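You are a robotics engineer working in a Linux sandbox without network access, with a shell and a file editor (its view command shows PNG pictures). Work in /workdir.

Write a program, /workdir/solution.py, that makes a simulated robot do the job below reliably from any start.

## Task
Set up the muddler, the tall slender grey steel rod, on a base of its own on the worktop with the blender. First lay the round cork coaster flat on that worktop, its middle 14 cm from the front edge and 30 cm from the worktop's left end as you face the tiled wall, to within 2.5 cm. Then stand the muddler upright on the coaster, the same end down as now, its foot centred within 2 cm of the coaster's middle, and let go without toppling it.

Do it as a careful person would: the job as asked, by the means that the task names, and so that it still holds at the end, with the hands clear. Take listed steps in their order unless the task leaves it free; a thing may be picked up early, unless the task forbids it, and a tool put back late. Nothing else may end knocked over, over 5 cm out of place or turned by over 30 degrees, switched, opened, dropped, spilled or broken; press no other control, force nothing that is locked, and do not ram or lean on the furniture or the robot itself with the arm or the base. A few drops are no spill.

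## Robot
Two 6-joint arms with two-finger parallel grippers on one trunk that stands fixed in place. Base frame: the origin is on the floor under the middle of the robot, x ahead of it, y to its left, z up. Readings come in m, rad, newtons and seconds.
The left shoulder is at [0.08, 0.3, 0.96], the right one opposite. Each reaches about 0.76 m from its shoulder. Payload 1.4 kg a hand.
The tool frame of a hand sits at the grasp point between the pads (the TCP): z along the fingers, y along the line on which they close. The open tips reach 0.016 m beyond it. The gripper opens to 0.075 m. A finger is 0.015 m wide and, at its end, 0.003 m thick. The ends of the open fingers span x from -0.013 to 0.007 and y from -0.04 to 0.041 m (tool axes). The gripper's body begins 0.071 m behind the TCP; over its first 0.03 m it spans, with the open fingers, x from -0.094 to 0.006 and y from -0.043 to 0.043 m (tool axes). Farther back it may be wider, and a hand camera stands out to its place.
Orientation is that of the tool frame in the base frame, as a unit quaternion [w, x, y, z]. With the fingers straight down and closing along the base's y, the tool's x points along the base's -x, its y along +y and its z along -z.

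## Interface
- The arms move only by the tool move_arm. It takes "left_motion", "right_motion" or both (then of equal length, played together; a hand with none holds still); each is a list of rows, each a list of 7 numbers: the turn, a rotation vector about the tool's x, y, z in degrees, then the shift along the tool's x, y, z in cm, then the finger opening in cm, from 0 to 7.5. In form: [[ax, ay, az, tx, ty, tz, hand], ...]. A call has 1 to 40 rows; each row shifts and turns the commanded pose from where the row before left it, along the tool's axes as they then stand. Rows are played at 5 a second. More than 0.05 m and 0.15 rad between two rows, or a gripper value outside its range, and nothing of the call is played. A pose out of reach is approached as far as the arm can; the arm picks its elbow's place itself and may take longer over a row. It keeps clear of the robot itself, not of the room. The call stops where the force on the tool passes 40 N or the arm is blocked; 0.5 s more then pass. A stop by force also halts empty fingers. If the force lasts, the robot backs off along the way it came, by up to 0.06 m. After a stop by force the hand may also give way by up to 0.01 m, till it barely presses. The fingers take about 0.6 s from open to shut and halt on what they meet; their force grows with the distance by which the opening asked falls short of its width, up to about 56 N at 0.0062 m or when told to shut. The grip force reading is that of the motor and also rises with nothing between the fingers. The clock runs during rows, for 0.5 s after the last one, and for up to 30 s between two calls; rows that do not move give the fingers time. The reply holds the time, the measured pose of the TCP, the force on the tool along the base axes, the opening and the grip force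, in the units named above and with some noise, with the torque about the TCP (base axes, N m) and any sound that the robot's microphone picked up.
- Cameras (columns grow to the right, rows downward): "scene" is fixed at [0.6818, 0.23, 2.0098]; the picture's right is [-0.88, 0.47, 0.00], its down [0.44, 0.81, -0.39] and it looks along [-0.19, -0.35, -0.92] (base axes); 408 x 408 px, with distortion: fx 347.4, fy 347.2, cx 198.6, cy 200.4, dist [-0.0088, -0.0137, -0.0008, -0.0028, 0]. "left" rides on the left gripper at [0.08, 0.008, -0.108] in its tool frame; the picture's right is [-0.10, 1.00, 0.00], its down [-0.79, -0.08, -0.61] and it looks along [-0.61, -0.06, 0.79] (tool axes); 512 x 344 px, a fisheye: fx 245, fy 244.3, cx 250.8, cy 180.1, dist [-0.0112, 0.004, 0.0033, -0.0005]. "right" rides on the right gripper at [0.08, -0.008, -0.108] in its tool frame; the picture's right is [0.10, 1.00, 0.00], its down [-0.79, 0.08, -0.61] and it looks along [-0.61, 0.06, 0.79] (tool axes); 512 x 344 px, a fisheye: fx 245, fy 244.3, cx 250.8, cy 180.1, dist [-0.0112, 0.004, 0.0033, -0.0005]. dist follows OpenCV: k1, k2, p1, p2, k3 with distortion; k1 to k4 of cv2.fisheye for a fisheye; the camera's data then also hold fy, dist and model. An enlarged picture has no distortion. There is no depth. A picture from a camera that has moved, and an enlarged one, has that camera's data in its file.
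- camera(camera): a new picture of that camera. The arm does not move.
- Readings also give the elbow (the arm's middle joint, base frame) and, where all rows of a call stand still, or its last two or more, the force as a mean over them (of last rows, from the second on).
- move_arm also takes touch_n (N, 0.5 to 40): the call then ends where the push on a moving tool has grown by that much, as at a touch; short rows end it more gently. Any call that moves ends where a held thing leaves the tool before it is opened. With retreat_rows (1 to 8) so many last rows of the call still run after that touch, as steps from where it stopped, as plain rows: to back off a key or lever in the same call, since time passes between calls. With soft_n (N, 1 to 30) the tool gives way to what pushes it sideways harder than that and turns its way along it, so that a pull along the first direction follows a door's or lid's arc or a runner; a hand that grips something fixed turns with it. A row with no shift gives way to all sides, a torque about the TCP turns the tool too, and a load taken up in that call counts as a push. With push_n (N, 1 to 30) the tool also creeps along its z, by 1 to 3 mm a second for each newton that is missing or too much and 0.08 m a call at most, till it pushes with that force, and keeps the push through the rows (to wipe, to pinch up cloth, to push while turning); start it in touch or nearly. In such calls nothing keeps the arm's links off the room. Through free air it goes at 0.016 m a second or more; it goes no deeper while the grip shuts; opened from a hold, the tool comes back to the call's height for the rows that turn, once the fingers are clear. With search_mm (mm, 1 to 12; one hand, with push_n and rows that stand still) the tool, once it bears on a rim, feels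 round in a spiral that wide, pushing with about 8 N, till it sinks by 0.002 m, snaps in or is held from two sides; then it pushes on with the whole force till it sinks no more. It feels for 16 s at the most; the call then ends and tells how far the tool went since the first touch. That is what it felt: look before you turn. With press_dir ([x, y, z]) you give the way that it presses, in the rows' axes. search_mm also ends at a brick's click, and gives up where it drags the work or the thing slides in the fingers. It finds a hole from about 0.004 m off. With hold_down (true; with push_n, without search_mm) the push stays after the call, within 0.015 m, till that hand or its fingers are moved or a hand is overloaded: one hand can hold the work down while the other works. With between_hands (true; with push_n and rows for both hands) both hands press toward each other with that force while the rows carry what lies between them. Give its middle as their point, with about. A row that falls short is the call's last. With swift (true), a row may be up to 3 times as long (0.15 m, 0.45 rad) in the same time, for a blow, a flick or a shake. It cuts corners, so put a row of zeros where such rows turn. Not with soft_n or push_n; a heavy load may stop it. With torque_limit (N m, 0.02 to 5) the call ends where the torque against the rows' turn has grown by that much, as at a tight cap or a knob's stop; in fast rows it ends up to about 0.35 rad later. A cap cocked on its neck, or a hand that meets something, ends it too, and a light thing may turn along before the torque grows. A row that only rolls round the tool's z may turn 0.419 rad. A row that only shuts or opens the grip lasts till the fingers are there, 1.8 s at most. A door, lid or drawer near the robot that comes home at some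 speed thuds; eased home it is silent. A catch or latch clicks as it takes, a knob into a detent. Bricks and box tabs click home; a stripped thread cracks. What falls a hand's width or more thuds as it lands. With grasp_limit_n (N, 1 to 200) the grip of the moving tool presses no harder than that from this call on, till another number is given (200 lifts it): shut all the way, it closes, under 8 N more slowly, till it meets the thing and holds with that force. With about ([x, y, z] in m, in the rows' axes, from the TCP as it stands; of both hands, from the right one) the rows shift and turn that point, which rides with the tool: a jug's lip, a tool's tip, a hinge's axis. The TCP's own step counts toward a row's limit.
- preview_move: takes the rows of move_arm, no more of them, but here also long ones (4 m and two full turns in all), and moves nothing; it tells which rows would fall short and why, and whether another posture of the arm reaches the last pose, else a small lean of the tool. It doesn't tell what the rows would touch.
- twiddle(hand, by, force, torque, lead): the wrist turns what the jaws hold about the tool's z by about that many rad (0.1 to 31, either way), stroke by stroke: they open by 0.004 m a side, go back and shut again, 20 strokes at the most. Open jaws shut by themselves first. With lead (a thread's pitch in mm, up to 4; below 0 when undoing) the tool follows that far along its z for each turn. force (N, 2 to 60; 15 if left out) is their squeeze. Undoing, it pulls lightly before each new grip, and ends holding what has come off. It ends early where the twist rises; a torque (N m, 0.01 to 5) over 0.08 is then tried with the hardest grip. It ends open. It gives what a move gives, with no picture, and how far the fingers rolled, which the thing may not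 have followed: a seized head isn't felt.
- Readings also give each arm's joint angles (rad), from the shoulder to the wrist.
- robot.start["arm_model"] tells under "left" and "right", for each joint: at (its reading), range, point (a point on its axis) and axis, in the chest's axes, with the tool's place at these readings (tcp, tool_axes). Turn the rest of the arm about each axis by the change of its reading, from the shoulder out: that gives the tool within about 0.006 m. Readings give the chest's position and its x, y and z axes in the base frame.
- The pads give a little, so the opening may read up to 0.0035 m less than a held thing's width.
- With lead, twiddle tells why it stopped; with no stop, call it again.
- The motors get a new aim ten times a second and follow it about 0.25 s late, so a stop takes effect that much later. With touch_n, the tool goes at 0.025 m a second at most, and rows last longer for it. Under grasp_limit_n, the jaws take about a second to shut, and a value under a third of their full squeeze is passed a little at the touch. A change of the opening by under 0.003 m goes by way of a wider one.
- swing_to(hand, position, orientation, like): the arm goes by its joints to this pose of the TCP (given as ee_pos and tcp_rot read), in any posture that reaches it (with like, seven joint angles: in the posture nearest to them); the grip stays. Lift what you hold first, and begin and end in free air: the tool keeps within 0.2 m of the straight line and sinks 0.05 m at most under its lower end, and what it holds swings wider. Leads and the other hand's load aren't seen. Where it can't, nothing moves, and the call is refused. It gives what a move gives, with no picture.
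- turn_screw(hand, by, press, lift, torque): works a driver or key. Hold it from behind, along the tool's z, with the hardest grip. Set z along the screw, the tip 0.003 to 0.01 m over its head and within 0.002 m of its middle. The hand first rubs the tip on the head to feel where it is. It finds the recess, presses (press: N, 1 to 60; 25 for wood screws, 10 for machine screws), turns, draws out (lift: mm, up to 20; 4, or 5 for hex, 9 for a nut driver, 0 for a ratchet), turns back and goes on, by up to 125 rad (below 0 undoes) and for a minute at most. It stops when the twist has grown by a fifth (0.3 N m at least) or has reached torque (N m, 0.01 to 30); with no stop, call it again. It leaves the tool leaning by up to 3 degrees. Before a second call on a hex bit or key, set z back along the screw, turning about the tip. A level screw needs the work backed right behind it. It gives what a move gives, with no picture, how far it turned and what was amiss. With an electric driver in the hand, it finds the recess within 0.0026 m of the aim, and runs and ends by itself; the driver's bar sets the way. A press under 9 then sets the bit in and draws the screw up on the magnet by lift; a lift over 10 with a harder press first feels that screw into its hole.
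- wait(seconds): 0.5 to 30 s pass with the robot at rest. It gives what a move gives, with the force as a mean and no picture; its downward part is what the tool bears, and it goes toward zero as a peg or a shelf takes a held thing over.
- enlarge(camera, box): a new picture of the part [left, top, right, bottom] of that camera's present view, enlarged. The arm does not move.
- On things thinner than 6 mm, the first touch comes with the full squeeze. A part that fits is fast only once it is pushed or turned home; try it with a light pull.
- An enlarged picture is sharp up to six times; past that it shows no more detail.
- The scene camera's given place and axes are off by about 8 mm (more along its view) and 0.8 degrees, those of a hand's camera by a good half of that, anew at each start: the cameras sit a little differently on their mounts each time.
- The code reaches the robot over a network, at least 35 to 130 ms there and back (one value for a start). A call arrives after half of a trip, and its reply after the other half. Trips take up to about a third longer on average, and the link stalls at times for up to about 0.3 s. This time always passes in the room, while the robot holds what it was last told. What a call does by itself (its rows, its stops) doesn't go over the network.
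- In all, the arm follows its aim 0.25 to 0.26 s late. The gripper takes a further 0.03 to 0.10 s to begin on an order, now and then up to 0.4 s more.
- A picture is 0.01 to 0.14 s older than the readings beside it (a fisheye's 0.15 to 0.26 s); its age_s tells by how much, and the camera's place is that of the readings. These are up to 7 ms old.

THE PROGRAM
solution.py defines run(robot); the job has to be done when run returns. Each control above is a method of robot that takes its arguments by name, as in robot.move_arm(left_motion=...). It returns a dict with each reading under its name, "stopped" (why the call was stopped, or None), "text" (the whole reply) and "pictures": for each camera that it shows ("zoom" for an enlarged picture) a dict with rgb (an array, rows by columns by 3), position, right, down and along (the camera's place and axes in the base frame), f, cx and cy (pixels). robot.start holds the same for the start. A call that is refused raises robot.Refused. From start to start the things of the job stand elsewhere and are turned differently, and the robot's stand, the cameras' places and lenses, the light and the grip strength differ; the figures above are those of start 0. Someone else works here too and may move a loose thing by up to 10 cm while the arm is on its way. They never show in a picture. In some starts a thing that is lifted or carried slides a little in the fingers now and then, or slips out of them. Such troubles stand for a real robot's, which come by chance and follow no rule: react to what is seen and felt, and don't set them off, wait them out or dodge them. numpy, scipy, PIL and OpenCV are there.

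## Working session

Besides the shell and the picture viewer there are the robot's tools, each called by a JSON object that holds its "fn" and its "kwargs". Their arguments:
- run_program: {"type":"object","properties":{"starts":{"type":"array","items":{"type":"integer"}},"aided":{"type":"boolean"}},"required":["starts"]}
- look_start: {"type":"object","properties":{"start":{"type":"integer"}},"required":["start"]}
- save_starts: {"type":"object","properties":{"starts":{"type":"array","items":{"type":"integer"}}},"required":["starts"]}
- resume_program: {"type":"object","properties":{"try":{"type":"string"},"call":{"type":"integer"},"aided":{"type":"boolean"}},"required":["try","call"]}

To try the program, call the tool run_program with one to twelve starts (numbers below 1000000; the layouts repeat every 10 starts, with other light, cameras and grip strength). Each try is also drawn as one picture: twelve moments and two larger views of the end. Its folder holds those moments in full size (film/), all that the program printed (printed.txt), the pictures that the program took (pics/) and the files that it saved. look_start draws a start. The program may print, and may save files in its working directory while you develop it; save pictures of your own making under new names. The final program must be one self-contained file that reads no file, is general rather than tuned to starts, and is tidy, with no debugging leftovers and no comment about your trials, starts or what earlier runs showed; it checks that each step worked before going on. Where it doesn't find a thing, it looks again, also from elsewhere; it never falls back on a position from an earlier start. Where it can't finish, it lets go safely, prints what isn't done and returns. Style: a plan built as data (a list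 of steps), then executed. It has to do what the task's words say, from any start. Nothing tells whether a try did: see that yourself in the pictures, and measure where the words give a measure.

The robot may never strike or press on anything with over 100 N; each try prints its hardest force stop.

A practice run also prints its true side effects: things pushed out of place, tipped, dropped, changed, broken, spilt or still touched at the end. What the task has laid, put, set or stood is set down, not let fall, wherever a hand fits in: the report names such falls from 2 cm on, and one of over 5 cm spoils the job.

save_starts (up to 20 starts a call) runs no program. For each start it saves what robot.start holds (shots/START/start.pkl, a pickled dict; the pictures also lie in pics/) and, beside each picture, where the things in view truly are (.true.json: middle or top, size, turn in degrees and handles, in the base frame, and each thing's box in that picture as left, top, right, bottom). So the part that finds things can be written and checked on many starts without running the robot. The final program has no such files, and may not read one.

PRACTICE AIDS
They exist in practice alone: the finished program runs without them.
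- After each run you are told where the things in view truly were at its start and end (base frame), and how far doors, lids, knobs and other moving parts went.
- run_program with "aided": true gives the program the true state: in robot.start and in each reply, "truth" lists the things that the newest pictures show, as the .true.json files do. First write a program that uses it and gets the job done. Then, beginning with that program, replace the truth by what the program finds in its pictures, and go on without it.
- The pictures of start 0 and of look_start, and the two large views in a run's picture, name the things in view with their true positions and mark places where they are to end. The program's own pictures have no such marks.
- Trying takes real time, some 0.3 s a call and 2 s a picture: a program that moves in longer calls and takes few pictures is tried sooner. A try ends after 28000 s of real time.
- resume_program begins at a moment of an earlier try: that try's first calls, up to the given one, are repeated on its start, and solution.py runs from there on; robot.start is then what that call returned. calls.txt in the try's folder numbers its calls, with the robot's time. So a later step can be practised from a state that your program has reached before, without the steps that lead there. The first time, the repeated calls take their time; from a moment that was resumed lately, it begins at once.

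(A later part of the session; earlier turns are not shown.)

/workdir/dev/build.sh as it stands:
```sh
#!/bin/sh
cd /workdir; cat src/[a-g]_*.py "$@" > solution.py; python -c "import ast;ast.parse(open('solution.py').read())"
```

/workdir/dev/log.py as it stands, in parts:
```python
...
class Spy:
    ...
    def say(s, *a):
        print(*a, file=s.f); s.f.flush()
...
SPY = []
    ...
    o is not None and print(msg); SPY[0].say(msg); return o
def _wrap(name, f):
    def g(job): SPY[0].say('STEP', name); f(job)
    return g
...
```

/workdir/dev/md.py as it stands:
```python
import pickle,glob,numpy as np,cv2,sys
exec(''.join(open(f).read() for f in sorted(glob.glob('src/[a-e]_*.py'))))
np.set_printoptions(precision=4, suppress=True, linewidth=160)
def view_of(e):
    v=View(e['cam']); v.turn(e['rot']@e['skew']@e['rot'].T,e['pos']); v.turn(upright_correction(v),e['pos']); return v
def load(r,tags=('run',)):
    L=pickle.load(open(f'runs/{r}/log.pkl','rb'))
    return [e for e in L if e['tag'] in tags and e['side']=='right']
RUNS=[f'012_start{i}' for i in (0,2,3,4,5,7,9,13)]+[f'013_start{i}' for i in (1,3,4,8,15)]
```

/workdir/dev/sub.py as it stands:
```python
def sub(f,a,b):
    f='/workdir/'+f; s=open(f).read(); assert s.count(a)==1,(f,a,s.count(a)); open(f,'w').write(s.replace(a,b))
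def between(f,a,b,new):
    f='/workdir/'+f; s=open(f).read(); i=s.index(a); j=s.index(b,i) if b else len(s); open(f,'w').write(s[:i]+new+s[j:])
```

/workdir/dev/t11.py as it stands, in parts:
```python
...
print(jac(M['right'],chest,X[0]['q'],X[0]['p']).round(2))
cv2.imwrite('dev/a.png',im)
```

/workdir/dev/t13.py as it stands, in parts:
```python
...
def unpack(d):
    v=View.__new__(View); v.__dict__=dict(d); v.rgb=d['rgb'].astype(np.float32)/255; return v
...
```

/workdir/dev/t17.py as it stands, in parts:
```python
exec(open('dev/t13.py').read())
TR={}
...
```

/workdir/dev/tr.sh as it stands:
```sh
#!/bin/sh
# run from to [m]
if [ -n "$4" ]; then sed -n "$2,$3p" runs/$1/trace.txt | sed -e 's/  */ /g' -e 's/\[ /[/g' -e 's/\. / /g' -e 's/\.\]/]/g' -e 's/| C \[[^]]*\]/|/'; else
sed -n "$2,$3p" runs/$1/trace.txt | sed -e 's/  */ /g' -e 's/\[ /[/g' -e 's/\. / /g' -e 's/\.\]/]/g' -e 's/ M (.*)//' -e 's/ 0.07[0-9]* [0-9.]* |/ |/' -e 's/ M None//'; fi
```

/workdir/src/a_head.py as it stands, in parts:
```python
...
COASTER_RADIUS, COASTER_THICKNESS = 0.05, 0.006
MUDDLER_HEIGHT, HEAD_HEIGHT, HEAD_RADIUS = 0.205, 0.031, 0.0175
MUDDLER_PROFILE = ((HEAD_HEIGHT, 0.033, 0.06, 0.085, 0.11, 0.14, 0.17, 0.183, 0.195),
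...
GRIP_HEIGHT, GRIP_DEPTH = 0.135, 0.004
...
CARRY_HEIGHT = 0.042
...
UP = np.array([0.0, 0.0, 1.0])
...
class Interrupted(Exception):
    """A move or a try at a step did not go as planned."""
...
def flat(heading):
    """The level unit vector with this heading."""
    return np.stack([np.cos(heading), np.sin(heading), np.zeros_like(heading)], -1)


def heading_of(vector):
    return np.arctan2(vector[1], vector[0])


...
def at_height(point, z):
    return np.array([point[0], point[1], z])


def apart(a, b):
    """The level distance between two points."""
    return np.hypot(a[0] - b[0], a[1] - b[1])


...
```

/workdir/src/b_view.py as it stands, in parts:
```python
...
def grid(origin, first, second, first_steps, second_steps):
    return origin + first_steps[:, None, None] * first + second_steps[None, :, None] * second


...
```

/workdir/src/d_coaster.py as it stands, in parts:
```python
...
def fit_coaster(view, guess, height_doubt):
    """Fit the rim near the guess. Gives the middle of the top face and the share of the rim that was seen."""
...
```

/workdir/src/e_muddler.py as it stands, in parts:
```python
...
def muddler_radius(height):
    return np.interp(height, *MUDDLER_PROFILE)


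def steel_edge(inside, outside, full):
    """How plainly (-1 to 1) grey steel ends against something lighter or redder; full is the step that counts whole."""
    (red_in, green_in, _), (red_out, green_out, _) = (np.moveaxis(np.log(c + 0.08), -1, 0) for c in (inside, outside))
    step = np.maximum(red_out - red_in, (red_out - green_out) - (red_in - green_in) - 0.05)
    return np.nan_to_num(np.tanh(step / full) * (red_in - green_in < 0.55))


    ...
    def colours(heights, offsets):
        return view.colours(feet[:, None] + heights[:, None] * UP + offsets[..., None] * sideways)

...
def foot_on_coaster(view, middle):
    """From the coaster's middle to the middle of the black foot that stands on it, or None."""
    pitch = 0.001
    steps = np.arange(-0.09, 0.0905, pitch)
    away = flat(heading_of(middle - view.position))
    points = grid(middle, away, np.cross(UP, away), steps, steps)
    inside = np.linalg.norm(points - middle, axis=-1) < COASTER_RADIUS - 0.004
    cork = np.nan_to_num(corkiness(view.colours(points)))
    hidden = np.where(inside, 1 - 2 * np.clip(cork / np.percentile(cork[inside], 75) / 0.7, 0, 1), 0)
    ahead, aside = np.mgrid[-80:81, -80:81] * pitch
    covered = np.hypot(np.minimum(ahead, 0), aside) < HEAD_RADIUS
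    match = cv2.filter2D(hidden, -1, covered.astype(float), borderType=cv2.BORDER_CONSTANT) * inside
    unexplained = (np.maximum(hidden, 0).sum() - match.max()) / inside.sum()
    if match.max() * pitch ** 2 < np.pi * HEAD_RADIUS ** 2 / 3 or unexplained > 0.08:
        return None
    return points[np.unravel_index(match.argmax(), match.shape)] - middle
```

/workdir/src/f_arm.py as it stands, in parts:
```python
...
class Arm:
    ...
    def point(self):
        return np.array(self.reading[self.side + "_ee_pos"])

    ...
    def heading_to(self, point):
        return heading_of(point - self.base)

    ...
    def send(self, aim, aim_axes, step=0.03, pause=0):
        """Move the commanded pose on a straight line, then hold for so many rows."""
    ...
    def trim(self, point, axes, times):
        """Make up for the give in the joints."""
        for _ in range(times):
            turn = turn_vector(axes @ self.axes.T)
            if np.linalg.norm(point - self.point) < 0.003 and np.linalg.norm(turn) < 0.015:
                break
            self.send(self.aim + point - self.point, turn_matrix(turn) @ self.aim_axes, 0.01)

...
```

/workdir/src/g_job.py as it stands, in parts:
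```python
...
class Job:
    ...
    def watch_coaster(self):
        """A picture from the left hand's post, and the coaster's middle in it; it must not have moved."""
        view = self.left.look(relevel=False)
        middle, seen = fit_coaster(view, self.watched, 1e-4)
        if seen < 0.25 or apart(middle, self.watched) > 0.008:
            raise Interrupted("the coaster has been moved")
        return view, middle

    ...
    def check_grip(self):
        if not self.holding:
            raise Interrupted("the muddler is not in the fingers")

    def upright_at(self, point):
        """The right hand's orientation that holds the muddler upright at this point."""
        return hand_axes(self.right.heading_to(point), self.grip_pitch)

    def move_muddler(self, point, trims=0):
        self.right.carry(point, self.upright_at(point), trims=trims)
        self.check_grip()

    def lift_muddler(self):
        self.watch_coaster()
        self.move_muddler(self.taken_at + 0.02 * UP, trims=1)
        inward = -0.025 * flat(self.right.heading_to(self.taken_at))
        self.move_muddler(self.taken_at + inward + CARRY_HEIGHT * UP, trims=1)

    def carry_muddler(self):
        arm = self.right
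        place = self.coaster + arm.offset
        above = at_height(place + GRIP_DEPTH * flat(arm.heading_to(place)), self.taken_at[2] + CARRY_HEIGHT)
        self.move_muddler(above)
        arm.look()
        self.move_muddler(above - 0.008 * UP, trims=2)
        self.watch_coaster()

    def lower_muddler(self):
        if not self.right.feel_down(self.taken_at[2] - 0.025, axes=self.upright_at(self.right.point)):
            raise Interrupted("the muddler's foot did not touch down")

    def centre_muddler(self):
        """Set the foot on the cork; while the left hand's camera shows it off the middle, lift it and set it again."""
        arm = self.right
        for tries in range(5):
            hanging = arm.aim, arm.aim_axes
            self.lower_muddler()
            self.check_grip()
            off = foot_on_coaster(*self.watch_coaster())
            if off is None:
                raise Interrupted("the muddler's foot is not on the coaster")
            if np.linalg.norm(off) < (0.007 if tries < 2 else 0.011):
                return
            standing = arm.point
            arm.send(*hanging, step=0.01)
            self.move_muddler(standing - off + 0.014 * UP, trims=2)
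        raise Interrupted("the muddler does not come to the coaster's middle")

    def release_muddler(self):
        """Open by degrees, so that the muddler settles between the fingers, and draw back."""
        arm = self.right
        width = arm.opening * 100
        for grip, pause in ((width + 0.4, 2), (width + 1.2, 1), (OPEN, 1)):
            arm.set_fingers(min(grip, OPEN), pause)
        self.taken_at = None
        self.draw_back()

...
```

```bash
cd /workdir && python - <<'EOF'
exec(open('dev/sub.py').read())
sub('src/e_muddler.py','covered = np.hypot(np.minimum(ahead, 0), aside) < HEAD_RADIUS','covered = np.hypot(np.minimum(ahead - HEAD_BEVEL, 0), aside) < HEAD_RADIUS')
sub('src/a_head.py','MUDDLER_HEIGHT, HEAD_HEIGHT, HEAD_RADIUS = 0.205, 0.031, 0.0175','MUDDLER_HEIGHT, HEAD_HEIGHT, HEAD_RADIUS, HEAD_BEVEL = 0.205, 0.031, 0.0175, 0.003')
EOF
n=$(grep -n "STEP grip" runs/017_start37/trace.txt | head -1 | cut -d: -f1); dev/tr.sh 017_start37 $n $((n+75)) m | sed -e 's/ F \[[^]]*\]//' -e 's/^\([0-9]*\) \([lr]\) [0-9.]* /\1\2/' | cut -c1-150
```

```text
STEP grip the muddler
108r[0.538 -0.1877 1.0425] lag [-5 -2 -2] 0.0748 0.1 | M ([0.675, -0.155, 1.012], 0, [0.91, 1.115]) 
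110 PICTURE right right grip_muddler [0.1 4.1 -2.9] | M ([0.675, -0.155, 1.012], 0, [0.91, 1.115])
 mfit [0.669 -0.1537 0.9238] seen 1.00 [-6 1 14]
111r[0.5829 -0.176 1.0613] lag [-2 -2 3] 0.0748 0.1 | M ([0.675, -0.155, 1.012], 0, [0.91, 1.115]) 
113 PICTURE right right grip_muddler [-0.1 4 -2.7] | M ([0.675, -0.155, 1.012], 0, [0.91, 1.115])
 mfit [0.67 -0.1547 0.9249] seen 0.95 [-5 0 15]
114r[0.6276 -0.1662 1.0632] lag [-3 -2 3] 0.0748 0.0 | M ([0.675, -0.155, 1.012], 0, [0.91, 1.115]) 
115r[0.6305 -0.1641 1.0597] lag [-2 -2 3] 0.0748 0.1 | M ([0.675, -0.155, 1.012], 0, [0.91, 1.115]) 
117 PICTURE right right grip_muddler [0.5 4 -2.5] | M ([0.675, -0.155, 1.012], 0, [0.91, 1.115])
 mfit [0.6709 -0.1553 0.9263] seen 0.93 [-4 -0 16]
118r[0.6719 -0.1553 1.0663] lag [-3 -1 5] 0.0748 0.1 | M ([0.675, -0.155, 1.012], 0, [0.91, 1.115]) 
119r[0.6751 -0.1539 1.0584] lag [-3 -1 2] 0.0748 0.1 | M ([0.675, -0.155, 1.012], 0, [0.91, 1.115]) 
121 PICTURE right right grip_muddler [0.9 3.5 -2.2] | M ([0.675, -0.155, 1.012], 0, [0.91, 1.115])
 mfit [0.6743 -0.1537 0.9233] seen 0.88 [-1 1 13]
122r[0.6754 -0.1539 1.0587] lag [-2 -1 2] 0.04 0.1 | M ([0.675, -0.155, 1.012], 0, [0.91, 1.115]) 
123r[0.6755 -0.1539 1.0588] lag [-2 -1 3] 0.0247 51.1 | M ([0.675, -0.157, 1.013], 0, [0.91, 1.115]) 
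STEP lift the muddler
125 PICTURE left left watch_coaster [0.6 1.2 6.3] | M ([0.675, -0.157, 1.013], 0, [0.91, 1.115])
 fit [0.5069 -0.059 0.9275] seen 0.88 [-11 6 12]
126r[0.6707 -0.1541 1.0641] lag [-5 -0 -12] 0.0247 50.5 | M ([0.669, -0.158, 1.018], 3, [0.914, 1.121]) 
127r[0.675 -0.1546 1.0781] lag [-5 -1 -13] 0.0261 51.4 | M ([0.678, -0.159, 1.015], 3, [0.911, 1.118]) 
128r[0.6515 -0.1596 1.0932] lag [0 0 -20] 0.0261 51.0 | M ([0.655, -0.163, 1.029], 2, [0.925, 1.132]) 
129r[0.6504 -0.1616 1.0924] lag [-0 -2 -29] 0.0261 51.5 | M ([0.653, -0.164, 1.028], 2, [0.925, 1.131]) 
STEP carry the muddler to the coaster
130r[0.5233 -0.0556 1.1129] lag [-0 -0 -17] 0.0261 51.4 | M ([0.529, -0.06, 1.048], 4, [0.944, 1.152]) 
132 PICTURE right right carry_muddler [0.2 2.4 -2.9] | M ([0.528, -0.06, 1.048], 4, [0.944, 1.152])
133r[0.5217 -0.0561 1.0926] lag [-2 -1 -17] 0.0261 50.7 | M ([0.527, -0.061, 1.028], 4, [0.924, 1.132]) 
135 PICTURE left left watch_coaster [0.6 1.2 6.3] | M ([0.527, -0.061, 1.028], 4, [0.924, 1.132])
 fit [0.5073 -0.062 0.9276] seen 0.44 [-11 3 12]
STEP set the muddler on the coaster's middle
136r[0.5214 -0.0556 1.0899] lag [-2 -0 -16] 0.0261 50.7 | M ([0.527, -0.06, 1.026], 4, [0.922, 1.13]) 
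137r[0.5214 -0.0564 1.0853] lag [-2 -1 -16] 0.0261 50.7 | M ([0.527, -0.061, 1.021], 4, [0.917, 1.125]) 
138r[0.5213 -0.0569 1.0839] lag [-2 -1 -14] 0.0261 50.6 | M ([0.527, -0.061, 1.02], 5, [0.915, 1.124]) 
139r[0.5221 -0.0569 1.0834] lag [-1 -1 -10] 0.0261 51.6 | M ([0.528, -0.06, 1.02], 5, [0.915, 1.124]) 
140r[0.5219 -0.0555 1.0829] lag [-2 -0 -7] 0.0261 51.0 | M ([0.528, -0.06, 1.02], 5, [0.915, 1.124]) 
141r[0.5221 -0.0559 1.0825] lag [-1 -0 -3] 0.0261 51.6 | M ([0.528, -0.06, 1.02], 5, [0.915, 1.124]) 
142r[0.5223 -0.0567 1.0827] lag [-1 -1 1] 0.0261 50.4 | M ([0.528, -0.06, 1.02], 5, [0.915, 1.124]) 
143r[0.5223 -0.0565 1.0826] lag [-1 -1 5] 0.0261 50.9 | M ([0.528, -0.06, 1.02], 5, [0.915, 1.124]) 
144r[0.5222 -0.0559 1.082 ] lag [-1 -0 8] 0.0261 51.2 | M ([0.528, -0.06, 1.02], 5, [0.915, 1.124]) 
146 PICTURE left left watch_coaster [0.6 1.2 6.3] | M ([0.528, -0.06, 1.02], 5, [0.915, 1.124])
 fit [0.5073 -0.0617 0.9276] seen 0.50 [-11 3 12]
foot [22 10] true [10 5] tilt 5
147r[0.5211 -0.0572 1.085 ] lag [-2 -2 -25] 0.0261 51.0 | M ([0.526, -0.061, 1.021], 4, [0.917, 1.125]) 
148r[0.5005 -0.0662 1.1062] lag [0 -1 -15] 0.0261 50.9 | M ([0.507, -0.07, 1.042], 6, [0.938, 1.147]) 
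149r[0.4985 -0.0661 1.0982] lag [-1 -1 -12] 0.0261 50.8 | M ([0.504, -0.071, 1.035], 5, [0.93, 1.139]) 
150r[0.4976 -0.0666 1.0956] lag [-2 -1 -11] 0.0261 51.7 | M ([0.503, -0.07, 1.032], 4, [0.928, 1.136]) 
151r[0.4962 -0.0668 1.0891] lag [-4 -2 -13] 0.0261 51.1 | M ([0.501, -0.072, 1.026], 4, [0.922, 1.13]) 
152r[0.497 -0.0672 1.0858] lag [-3 -2 -13] 0.0261 50.9 | M ([0.503, -0.072, 1.022], 4, [0.918, 1.126]) 
153r[0.4968 -0.0667 1.0842] lag [-3 -2 -10] 0.0261 50.9 | M ([0.502, -0.071, 1.021], 5, [0.917, 1.125]) 
154r[0.4974 -0.0667 1.0831] lag [-2 -2 -7] 0.0261 50.5 | M ([0.503, -0.07, 1.02], 5, [0.915, 1.124]) 
155r[0.4972 -0.0662 1.0829] lag [-3 -1 -4] 0.0261 51.0 | M ([0.503, -0.07, 1.02], 5, [0.915, 1.124]) 
156r[0.4973 -0.0665 1.0826] lag [-2 -1 0] 0.0261 50.9 | M ([0.503, -0.07, 1.02], 5, [0.915, 1.124]) 
157r[0.4979 -0.0669 1.0821] lag [-2 -2 4] 0.0261 50.8 | M ([0.503, -0.07, 1.02], 5, [0.915, 1.124]) 
158r[0.4982 -0.0656 1.0818] lag [-2 -0 7] 0.0261 51.4 | M ([0.504, -0.07, 1.02], 5, [0.915, 1.124]) 
159r[0.4986 -0.0651 1.0818] lag [-1 0 11] 0.0261 51.2 | M ([0.505, -0.07, 1.02], 5, [0.915, 1.124]) 
161 PICTURE left left watch_coaster [0.6 1.2 6.3] | M ([0.505, -0.07, 1.02], 5, [0.915, 1.124])
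 fit [0.5069 -0.0608 0.9275] seen 0.67 [-11 4 12]
foot [-1 -2] true [-13 -5] tilt 5
STEP let go of the muddler
162r[0.4995 -0.0649 1.0774] lag [-0 0 7] 0.0298 0.0 | M ([0.513, -0.065, 1.018], 0, [0.916, 1.121]) 
163r[0.4993 -0.065 1.0761] lag [-0 0 6] 0.038 0.1 | M ([0.513, -0.065, 1.018], 0, [0.916, 1.121]) 
164r[0.4993 -0.0648 1.0758] lag [-0 0 5] 0.0751 0.1 | M ([0.513, -0.065, 1.018], 0, [0.916, 1.121]) 
165r[0.385 -0.1237 1.0774] lag [0 2 2] 0.0751 0.1 | M ([0.513, -0.065, 1.018], 0, [0.916, 1.121]) 
STEP check that the muddler stands
167 PICTURE left left watch_coaster [0.6 1.2 6.3] | M ([0.513, -0.065, 1.018], 0, [0.916, 1.121])
 fit [0.5072 -0.0596 0.9275] seen 0.79 [-11 5 12]
168r[0.3742 -0.1368 1.0577] lag [-4 2 -2] 0.0751 0.0 | M ([0.513, -0.065, 1.018], 0, [0.916, 1.121]) 
170 PICTURE right right overlook_coaster [0.8 3.8 -2.7] | M ([0.513, -0.065, 1.018], 0, [0.916, 1.121])
 fit [0.5194 -0.0601 0.925 ] seen 0.82 [1 5 9]
foot [-1 -2] true [-5 0] tilt 0
foot [-2 2] true [-5 0] tilt 0
STEP take the hands away
171r[0.3285 -0.1607 1.0601] lag [2 2 2] 0.0751 0.1 | M ([0.513, -0.065, 1.018], 0, [0.916, 1.121]) 
172l[0.2993 0.2986 1.0926] lag [-1 -1 3] 0.075 0.0 | M ([0.513, -0.065, 1.018], 0, [0.916, 1.121]) 
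173r[0.2977 -0.2998 1.0904] lag [-2 0 0] 0.0751 0.0 | M ([0.513, -0.065, 1.018], 0, [0.916, 1.121]) 
```

```bash
cd /workdir && cat > dev/v8.py <<'EOF'
exec(open('dev/t13.py').read())
ims=[]; seen=set()
for k,tag,vd,ref in D:
    r,n=tag.split(':')
    if k!='watch': continue
    seen_n=[t for kk,t,_,_ in D if kk=='watch' and t.startswith(r+':')]
    if len(seen_n)<3 or tag!=seen_n[-2]: continue
    v=unpack(vd); a=flat(heading_of(ref-v.position)); s=np.cross(a,UP)
    im=np.nan_to_num(v.colours(grid(ref,UP,s,np.arange(0.23,-0.04,-0.001),np.arange(-0.06,0.06,0.001))))
    im=np.ascontiguousarray(np.uint8(im[...,::-1]*255)); cv2.putText(im,r[1:3]+'_'+r[9:],(2,262),0,0.4,(0,255,0),1); ims.append(im)
while len(ims)%13: ims.append(ims[0]*0)
cv2.imwrite('dev/a.png',np.vstack([np.hstack(ims[i:i+13]) for i in range(0,len(ims),13)]))
EOF
python dev/v8.py
```

```text
(no output)
```

View /workdir/dev/a.png

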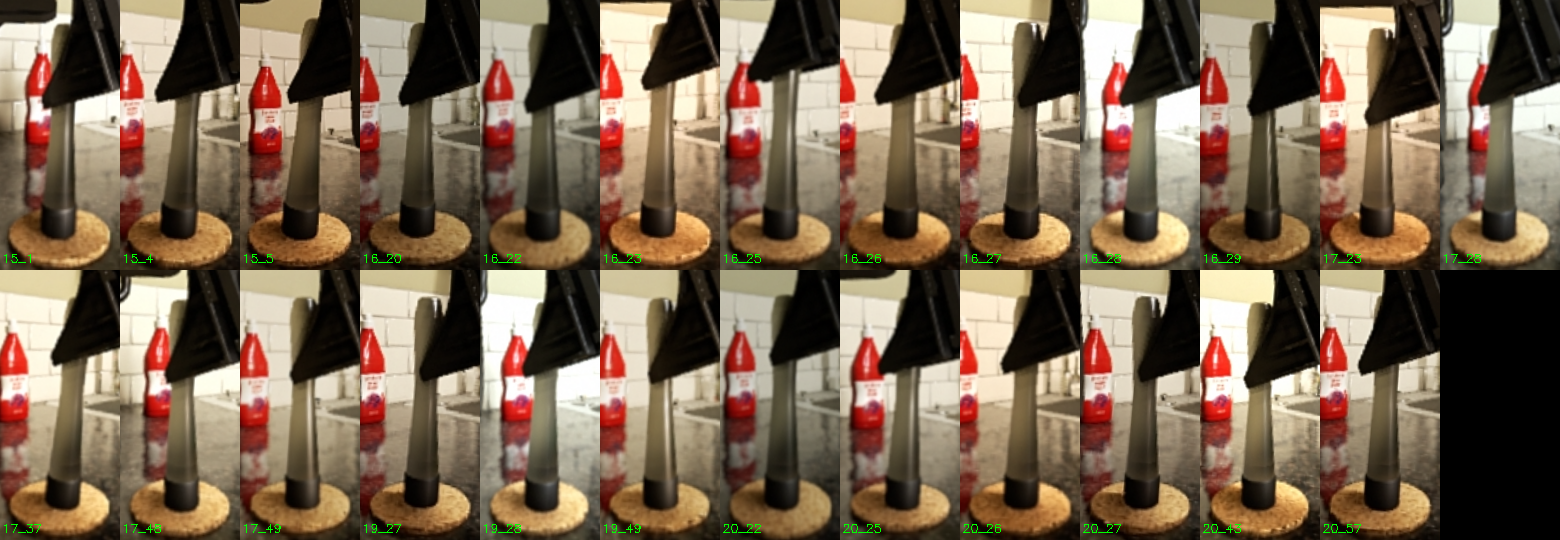

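```bash
cd /workdir && cat >> src/e_muddler.py <<'EOF'


def muddler_lean(view, foot):
    """How far the muddler on this foot leans across the line of sight, per unit of height; and that direction."""
    sideways = np.cross(flat(heading_of(foot - view.position)), UP)
    heights, leans = np.linspace(0.06, 0.125, 14), np.linspace(-0.2, 0.2, 81)
    margin = 1.5 * apart(foot, view.position) / view.focal[0]

    def colours(offsets):
        return view.colours(foot + np.outer(heights, UP) + (np.outer(leans, heights) + offsets)[..., None] * sideways)

    fit = sum(steel_edge(*(colours(sign * (muddler_radius(heights) + gap)) for gap in (-margin, margin)), 0.4).mean(1)
              for sign in (-1, 1))
    return (leans[fit.argmax()] if fit.max() > 0.3 else 0.0), sideways
EOF
cat > dev/t18.py <<'EOF'
exec(open('dev/t13.py').read())
TR={}; out={}
for k,tag,vd,ref in D:
    if k!='watch': continue
    r,n=tag.split(':')
    if r not in TR: TR.clear(); TR[r]={e['n']:e for e in pickle.load(open(f'runs/{r}/log.pkl','rb'))}
    e=TR[r][int(n)]; T=e['truth']; M=T.get('steel muddler')
    if not M or M['centre'][2]>1.0205 or apart(M['centre'],T['coaster']['centre'])>0.04: continue
    v=unpack(vd); m,seen=fit_coaster(v,ref,1e-4); o=foot_on_coaster(v,m)
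    l,s=muddler_lean(v,m+o); out.setdefault(r,[]).append(f"{np.degrees(l):.1f}/{M['tilt']}")
print('; '.join(f"{r[1:3]}_{r[9:]} "+' '.join(o) for r,o in out.items()))
EOF
python dev/t18.py
```

```text
15_1 2.9/2 0.9/0; 15_4 3.7/4 4.3/4 0.9/0; 15_5 5.4/6 4.9/5 0.3/0; 16_20 2.3/1 0.3/0; 16_22 1.1/1 0.6/1 0.3/0; 16_23 2.3/2 0.9/0; 16_25 2.6/2 2.0/2 0.3/0; 16_26 2.3/2 1.7/1 0.3/0; 16_27 2.3/3 2.0/3 0.9/0; 16_28 2.3/2 2.0/2 0.6/0; 16_29 1.1/1 0.6/0 0.6/0; 17_23 1.4/1 0.6/0; 17_28 1.4/1 1.1/1 -0.3/0; 17_37 5.4/5 4.6/5 0.6/0; 17_48 1.1/1 0.3/0 0.6/0; 17_49 1.4/1 1.1/1 0.3/0; 19_27 3.4/3 2.6/3 0.6/0; 19_28 2.3/2 1.4/2 0.0/0; 19_49 0.9/0 0.6/0 0.6/0; 20_22 1.7/1 1.4/1 0.3/0; 20_25 3.2/3 2.6/3 0.6/0; 20_26 3.2/2 2.3/2 0.3/0; 20_27 2.6/3 2.0/3 0.6/0; 20_43 1.1/1 0.9/1 0.3/0; 20_57 2.6/2 2.3/2 0.6/0
```

```bash
cd /workdir && python - <<'EOF'
exec(open('dev/sub.py').read())
between('src/g_job.py','    def lift_muddler(','    def carry_muddler(','''    def lift_muddler(self):
        """Take the weight in small steps, so that the foot leaves the worktop straight up."""
        arm = self.right
        self.watch_coaster()
        for _ in range(8):
            if arm.point[2] < self.taken_at[2] + 0.018:
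                arm.trim(at_height(self.taken_at, arm.point[2] + 0.007), self.upright_at(self.taken_at), 1)
        inward = -0.025 * flat(arm.heading_to(self.taken_at))
        self.move_muddler(self.taken_at + inward + CARRY_HEIGHT * UP, trims=1)

''')
between('src/g_job.py','    def centre_muddler(','    def release_muddler(','''    def centre_muddler(self):
        """Set the foot on the cork; while the left hand's camera shows it off the middle or leaning, set it again."""
        arm = self.right
        for tries in range(6):
            hanging = arm.aim, arm.aim_axes
            self.lower_muddler()
            self.check_grip()
            view, middle = self.watch_coaster()
            off = foot_on_coaster(view, middle)
            if off is None:
                raise Interrupted("the muddler's foot is not on the coaster")
            ahead = flat(arm.heading_to(arm.point))
            lean = muddler_lean(view, middle + off, ahead)
            if np.linalg.norm(off) < 0.008 + 0.001 * tries and abs(lean) < 0.05 + 0.006 * tries:
                return
            better = arm.point - off - lean * GRIP_HEIGHT * ahead
            self.grip_pitch -= np.degrees(lean)
            arm.send(*hanging, step=0.01)
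            self.move_muddler(better + 0.016 * UP, trims=2)
        raise Interrupted("the muddler does not come to stand in the coaster's middle")

''')
between('src/e_muddler.py','def muddler_lean(',None,'''def muddler_lean(view, foot, ahead):
    """How far (rad) the muddler on this foot leans in a direction that runs across the line of sight."""
    sideways = np.cross(flat(heading_of(foot - view.position)), UP)
    heights, leans = np.linspace(0.06, 0.125, 14), np.linspace(-0.25, 0.25, 101)
    axis = foot + heights[:, None] * (UP + leans[:, None, None] * ahead)
    margin = 1.5 * apart(foot, view.position) / view.focal[0]

    def flank(sign):
        inside, outside = (view.colours(axis + np.outer(sign * (muddler_radius(heights) + gap), sideways))
                           for gap in (-margin, margin))
        return steel_edge(inside, outside, 0.4).mean(1)

    fit = flank(-1) + flank(1)
    return leans[fit.argmax()] if fit.max() > 0.3 else 0.0
''')
sub('dev/log.py','def _wrap(','''_ml = muddler_lean
def muddler_lean(*a):
    l = _ml(*a); msg = 'lean %.1f' % np.degrees(l); print(msg); SPY[0].say(msg); return l
def _wrap(''')
sub('dev/t18.py','l,s=muddler_lean(v,m+o)','l=muddler_lean(v,m+o,flat(heading_of(m-[0.06,-0.3,0])))')
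EOF
python dev/t18.py | cut -c1-400; dev/build.sh dev/log.py
```

```text
15_1 -3.2/2 -1.1/0; 15_4 -4.3/4 -4.6/4 -0.9/0; 15_5 -6.0/6 -5.4/5 -0.3/0; 16_20 -2.6/1 -0.3/0; 16_22 -1.1/1 -0.6/1 -0.3/0; 16_23 -2.6/2 -0.9/0; 16_25 -2.9/2 -2.3/2 -0.3/0; 16_26 -2.3/2 -1.7/1 -0.3/0; 16_27 -2.6/3 -2.3/3 -0.9/0; 16_28 -2.6/2 -2.3/2 -0.6/0; 16_29 -1.1/1 -0.9/0 -0.6/0; 17_23 -1.7/1 -0.6/0; 17_28 -1.4/1 -1.1/1 0.3/0; 17_37 -5.7/5 -4.9/5 -0.6/0; 17_48 -1.4/1 -0.6/0 -0.6/0; 17_49 -1.4/1
```

{"fn": "run_program", "kwargs": {"starts": [43,37,5,30,31,34,53,58], "aided": true}}

```text
start 43: the program ran to its end; ended at 189 s after 207 calls; force stops 0; side effects: none; picture: runs/021_start43/film.png
truly, at the start (base frame, m): coaster middle [0.377, 0.234, 0.913], turned 180.0 degrees; left back bar worktop top [0.638, -0.023, 0.91], turned -90.0 degrees; steel muddler middle [0.683, -0.154, 1.012], turned 130.0 degrees; sponge middle [0.44, -0.18, 0.926]; blender speed dial middle [0.569, 0.054, 0.995], turned to 0.0 degrees (shut 0.0, open 120.0); blender middle [0.66, 0.07, 0.985], turned -80.0 degrees; blender jug middle [0.664, 0.045, 1.163], turned -80.0 degrees
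truly, at the end (base frame, m): coaster middle [0.469, -0.017, 0.913], turned 165.0 degrees; left back bar worktop top [0.638, -0.023, 0.91], turned -90.0 degrees; steel muddler middle [0.475, -0.019, 1.018], turned 152.0 degrees; sponge middle [0.44, -0.18, 0.926]; blender speed dial middle [0.569, 0.054, 0.995], turned to 0.0 degrees (shut 0.0, open 120.0); blender jug middle [0.664, 0.045, 1.163], turned -80.0 degrees; blender middle [0.66, 0.07, 0.985], turned -80.0 degrees
truly, parts that move: blender speed dial turns from 0 (shut) to 120 (open) degrees: 0 at the start, 0 to 0 on the way, 0 at the end; back bar cupboard door turns from 0 (shut) to 94 (open) degrees: 0 at the start, 0 to 0 on the way, 0 at the end
STROKE left h=20 shift=[  91. -253.]
foot [ 7. -2.] true [ 6. -3.] tilt 1
lean -1.1
foot [ 7. -1.] true [ 6. -2.] tilt 0
foot [ 6. -2.] true [ 6. -2.] tilt 0
Done: the muddler stands on the coaster.

start 37: the program ran to its end; ended at 159 s after 161 calls; force stops 0; side effects: none; picture: runs/021_start37/film.png
truly, at the start (base frame, m): coaster middle [0.453, -0.029, 0.913], turned -23.0 degrees; left back bar worktop top [0.688, -0.073, 0.91], turned -90.0 degrees; steel muddler middle [0.675, -0.155, 1.012], turned -126.0 degrees; sponge middle [0.49, -0.23, 0.926]; blender speed dial middle [0.619, 0.004, 0.995], turned to 0.0 degrees (shut 0.0, open 120.0); blender middle [0.71, 0.02, 0.985], turned -80.0 degrees
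truly, at the end (base frame, m): coaster middle [0.518, -0.07, 0.913], turned -33.0 degrees; left back bar worktop top [0.688, -0.073, 0.91], turned -90.0 degrees; steel muddler middle [0.515, -0.069, 1.018], turned -114.0 degrees; sponge middle [0.49, -0.23, 0.926]; blender speed dial middle [0.619, 0.004, 0.995], turned to 0.0 degrees (shut 0.0, open 120.0)
truly, parts that move: blender speed dial turns from 0 (shut) to 120 (open) degrees: 0 at the start, 0 to 0 on the way, 0 at the end; back bar cupboard door turns from 0 (shut) to 94 (open) degrees: 0 at the start, 0 to 0 on the way, 0 at the end
STROKE right h=40 shift=[ 67. -40.]
foot [14.  5.] true [10.  3.] tilt 2
lean -2.9
foot [-1.  1.] true [-1.  1.] tilt 1
lean 0.3
foot [-1.  1.] true [-3.  1.] tilt 0
foot [-2.  1.] true [-3.  1.] tilt 0
Done: the muddler stands on the coaster.

start 5: the program ran to its end; ended at 198 s after 199 calls; force stops 0; side effects: none; picture: runs/021_start5/film.png
truly, at the start (base frame, m): coaster middle [0.536, 0.185, 0.913], turned -41.0 degrees; left back bar worktop top [0.738, -0.023, 0.91], turned -90.0 degrees; steel muddler middle [0.707, -0.119, 1.012], turned -36.0 degrees; sponge middle [0.54, -0.18, 0.926]
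truly, at the end (base frame, m): coaster middle [0.568, -0.016, 0.913], turned -41.0 degrees; left back bar worktop top [0.738, -0.023, 0.91], turned -90.0 degrees; steel muddler middle [0.577, -0.018, 1.018], turned -21.0 degrees; sponge middle [0.54, -0.18, 0.926]; blender speed dial middle [0.669, 0.054, 0.995], turned to 0.0 degrees (shut 0.0, open 120.0)
truly, parts that move: blender speed dial turns from 0 (shut) to 120 (open) degrees: 0 at the start, 0 to 0 on the way, 0 at the end; back bar cupboard door turns from 0 (shut) to 94 (open) degrees: 0 at the start, 0 to 0 on the way, 0 at the end
STROKE left h=5 shift=[  32. -204.]
foot [6. 2.] true [ 6. -3.] tilt 2
lean -2.6
foot [8. 0.] true [ 9. -2.] tilt 0
foot [ 9. -1.] true [ 9. -2.] tilt 0
Done: the muddler stands on the coaster.

start 30: the program ran to its end; ended at 200 s after 215 calls; force stops 0; side effects: none; picture: runs/021_start30/film.png
truly, at the start (base frame, m): coaster middle [0.455, 0.157, 0.913], turned -144.0 degrees; left back bar worktop top [0.688, -0.073, 0.91], turned -90.0 degrees; steel muddler middle [0.635, -0.365, 1.012], turned 38.0 degrees; sponge middle [0.49, -0.23, 0.926]; blender speed dial middle [0.619, 0.004, 0.995], turned to 0.0 degrees (shut 0.0, open 120.0); blender middle [0.71, 0.02, 0.985], turned -80.0 degrees
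truly, at the end (base frame, m): coaster middle [0.516, -0.065, 0.913], turned -142.0 degrees; left back bar worktop top [0.688, -0.073, 0.91], turned -90.0 degrees; steel muddler middle [0.513, -0.065, 1.018], turned 71.0 degrees; sponge middle [0.49, -0.23, 0.926]; blender speed dial middle [0.619, 0.004, 0.995], turned to 0.0 degrees (shut 0.0, open 120.0)
truly, parts that move: blender speed dial turns from 0 (shut) to 120 (open) degrees: 0 at the start, 0 to 0 on the way, 0 at the end; back bar cupboard door turns from 0 (shut) to 94 (open) degrees: 0 at the start, 0 to 0 on the way, 0 at the end; tap spout turns from 0 (shut) to 60 (open) degrees: 0 at the start, 0 to 0 on the way, 0 at the end
STROKE left h=5 shift=[  63. -226.]
foot [14. 11.] true [9. 8.] tilt 3
lean -3.2
foot [-3.  1.] true [-2.  1.] tilt 1
lean 0.3
foot [-3.  1.] true [-3.  0.] tilt 0
foot [-3.  2.] true [-3.  0.] tilt 0
Done: the muddler stands on the coaster.

start 31: the program ran to its end; ended at 182 s after 201 calls; force stops 0; side effects: none; picture: runs/021_start31/film.png
truly, at the start (base frame, m): coaster middle [0.448, 0.203, 0.913], turned 39.0 degrees; left back bar worktop top [0.688, 0.027, 0.91], turned -90.0 degrees; steel muddler middle [0.643, -0.172, 1.012], turned -110.0 degrees; sponge middle [0.49, -0.13, 0.926]; blender speed dial middle [0.619, 0.104, 0.995], turned to 0.0 degrees (shut 0.0, open 120.0)
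truly, at the end (base frame, m): coaster middle [0.518, 0.035, 0.913], turned 31.0 degrees; left back bar worktop top [0.688, 0.027, 0.91], turned -90.0 degrees; steel muddler middle [0.517, 0.035, 1.018], turned -86.0 degrees; sponge middle [0.49, -0.13, 0.926]; blender speed dial middle [0.619, 0.104, 0.995], turned to 0.0 degrees (shut 0.0, open 120.0)
truly, parts that move: blender speed dial turns from 0 (shut) to 120 (open) degrees: 0 at the start, 0 to 0 on the way, 0 at the end; back bar cupboard door turns from 0 (shut) to 94 (open) degrees: 0 at the start, 0 to 0 on the way, 0 at the end
STROKE left h=20 shift=[  73. -171.]
foot [2. 8.] true [1. 6.] tilt 1
lean -1.4
foot [-1.  1.] true [1. 0.] tilt 1
lean 0.3
foot [-1. -0.] true [-1.  0.] tilt 0
foot [0. 0.] true [-1.  0.] tilt 0
Done: the muddler stands on the coaster.

start 34: the program ran to its end; ended at 236 s after 247 calls; force stops 0; side effects: none; picture: runs/021_start34/film.png
truly, at the start (base frame, m): coaster middle [0.489, 0.075, 0.913], turned 91.0 degrees; steel muddler middle [0.642, -0.353, 1.012], turned -130.0 degrees; sponge middle [0.49, -0.28, 0.926]; blender speed dial middle [0.619, -0.046, 0.995], turned to 0.0 degrees (shut 0.0, open 120.0); back bar cupboard door middle [0.427, -0.098, 0.515], turned to 0.0 degrees (shut 0.0, open 94.0)
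truly, at the end (base frame, m): coaster middle [0.519, -0.124, 0.913], turned 78.0 degrees; left back bar worktop top [0.688, -0.123, 0.91], turned -90.0 degrees; steel muddler middle [0.517, -0.129, 1.018], turned -106.0 degrees; sponge middle [0.49, -0.28, 0.926]; blender speed dial middle [0.619, -0.046, 0.995], turned to 0.0 degrees (shut 0.0, open 120.0)
truly, parts that move: blender speed dial turns from 0 (shut) to 120 (open) degrees: 0 at the start, 0 to 0 on the way, 0 at the end; back bar cupboard door turns from 0 (shut) to 94 (open) degrees: 0 at the start, 0 to 0 on the way, 0 at the end; tap spout turns from 0 (shut) to 60 (open) degrees: 0 at the start, 0 to 0 on the way, 0 at the end
STROKE left h=-30 shift=[-18. -37.]
STROKE right h=20 shift=[  55. -160.]
foot [10.  7.] true [7. 5.] tilt 2
lean -2.0
foot [-1. -3.] true [-1. -4.] tilt 1
lean 0.3
foot [-2. -4.] true [-2. -5.] tilt 0
foot [-1. -5.] true [-2. -5.] tilt 0
Done: the muddler stands on the coaster.

start 53: the program ran to its end; ended at 20 s after 17 calls; force stops 0; side effects: none; picture: runs/021_start53/film.png
truly, at the start (base frame, m): coaster middle [0.377, 0.234, 0.913], turned 180.0 degrees; left back bar worktop top [0.638, -0.023, 0.91], turned -90.0 degrees; steel muddler middle [0.683, -0.154, 1.012], turned 130.0 degrees; sponge middle [0.44, -0.18, 0.926]; blender speed dial middle [0.569, 0.054, 0.995], turned to 0.0 degrees (shut 0.0, open 120.0); blender middle [0.66, 0.07, 0.985], turned -80.0 degrees; blender jug middle [0.664, 0.045, 1.163], turned -80.0 degrees
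truly, at the end (base frame, m): coaster middle [0.377, 0.234, 0.913], turned 180.0 degrees; left back bar worktop top [0.638, -0.023, 0.91], turned -90.0 degrees; steel muddler middle [0.683, -0.154, 1.012], turned 130.0 degrees; sponge middle [0.44, -0.18, 0.926]; blender speed dial middle [0.569, 0.054, 0.995], turned to 0.0 degrees (shut 0.0, open 120.0); blender jug middle [0.664, 0.045, 1.163], turned -80.0 degrees; blender middle [0.66, 0.07, 0.985], turned -80.0 degrees
truly, parts that move: blender speed dial turns from 0 (shut) to 120 (open) degrees: 0 at the start, 0 to 0 on the way, 0 at the end
Could not lay the coaster at its place: the coaster is not to be seen
Not done: lay the coaster at its place; find the muddler; sight the coaster from both hands; grip the muddler; lift the muddler; carry the muddler to the coaster; set the muddler on the coaster's middle; let go of the muddler; check that the muddler stands; take the hands away

start 58: the program ran to its end; ended at 197 s after 218 calls; force stops 0; side effects: none; picture: runs/021_start58/film.png
truly, at the start (base frame, m): coaster middle [0.565, 0.207, 0.913], turned 100.0 degrees; left back bar worktop top [0.738, -0.023, 0.91], turned -90.0 degrees; steel muddler middle [0.716, -0.307, 1.012], turned 160.0 degrees; sponge middle [0.54, -0.18, 0.926]; blender speed dial middle [0.669, 0.054, 0.995], turned to 0.0 degrees (shut 0.0, open 120.0)
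truly, at the end (base frame, m): coaster middle [0.572, -0.02, 0.913], turned 99.0 degrees; left back bar worktop top [0.738, -0.023, 0.91], turned -90.0 degrees; steel muddler middle [0.57, -0.022, 1.018], turned -175.0 degrees; sponge middle [0.54, -0.18, 0.926]
truly, parts that move: blender speed dial turns from 0 (shut) to 120 (open) degrees: 0 at the start, 0 to 0 on the way, 0 at the end; back bar cupboard door turns from 0 (shut) to 94 (open) degrees: 0 at the start, 0 to 0 on the way, 0 at the end; tap spout turns from 0 (shut) to 60 (open) degrees: 0 at the start, 0 to 0 on the way, 0 at the end
STROKE left h=0 shift=[   7. -228.]
foot [5. 9.] true [3. 5.] tilt 1
lean -2.0
foot [0. 0.] true [ 0. -1.] tilt 1
lean 0.0
foot [-1. -1.] true [-2. -2.] tilt 0
foot [-3. -2.] true [-2. -2.] tilt 0
Done: the muddler stands on the coaster.
```

```bash
cd /workdir && cut -c1-120 runs/021_start53/trace.txt | grep -A1 PICTURE.scene; python - <<'EOF'
import cv2,numpy as np,pickle
L=[e for e in pickle.load(open('/workdir/runs/021_start53/log.pkl','rb')) if e['side']=='scene']
ims=[np.asarray(e['cam']['rgb'])[...,::-1] for e in L[1:]]+[cv2.imread('/workdir/shots/53/pics/000_scene.png')]
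cv2.imwrite('/workdir/dev/a.png',np.hstack(ims))
EOF
```

```text
7 PICTURE scene scene search_scene None | C [0.377, 0.234] M ([0.683, -0.154, 1.012], 0, [0.91, 1.115])
STEP lay the coaster at its place
8 PICTURE scene scene search_scene None | C [0.377, 0.234] M ([0.683, -0.154, 1.012], 0, [0.91, 1.115])
   fit [0.3718 0.2446 0.916 ] seen 0.46 [-5. 11. -0.]
--
10 PICTURE scene scene search_scene None | C [0.377, 0.234] M ([0.683, -0.154, 1.012], 0, [0.91, 1.115])
   fit [0.3716 0.2448 0.916 ] seen 0.51 [-5. 11. -0.]
--
13 PICTURE scene scene search_scene None | C [0.377, 0.234] M ([0.683, -0.154, 1.012], 0, [0.91, 1.115])
   fit [0.3718 0.245  0.916 ] seen 0.54 [-5. 11. -0.]
```

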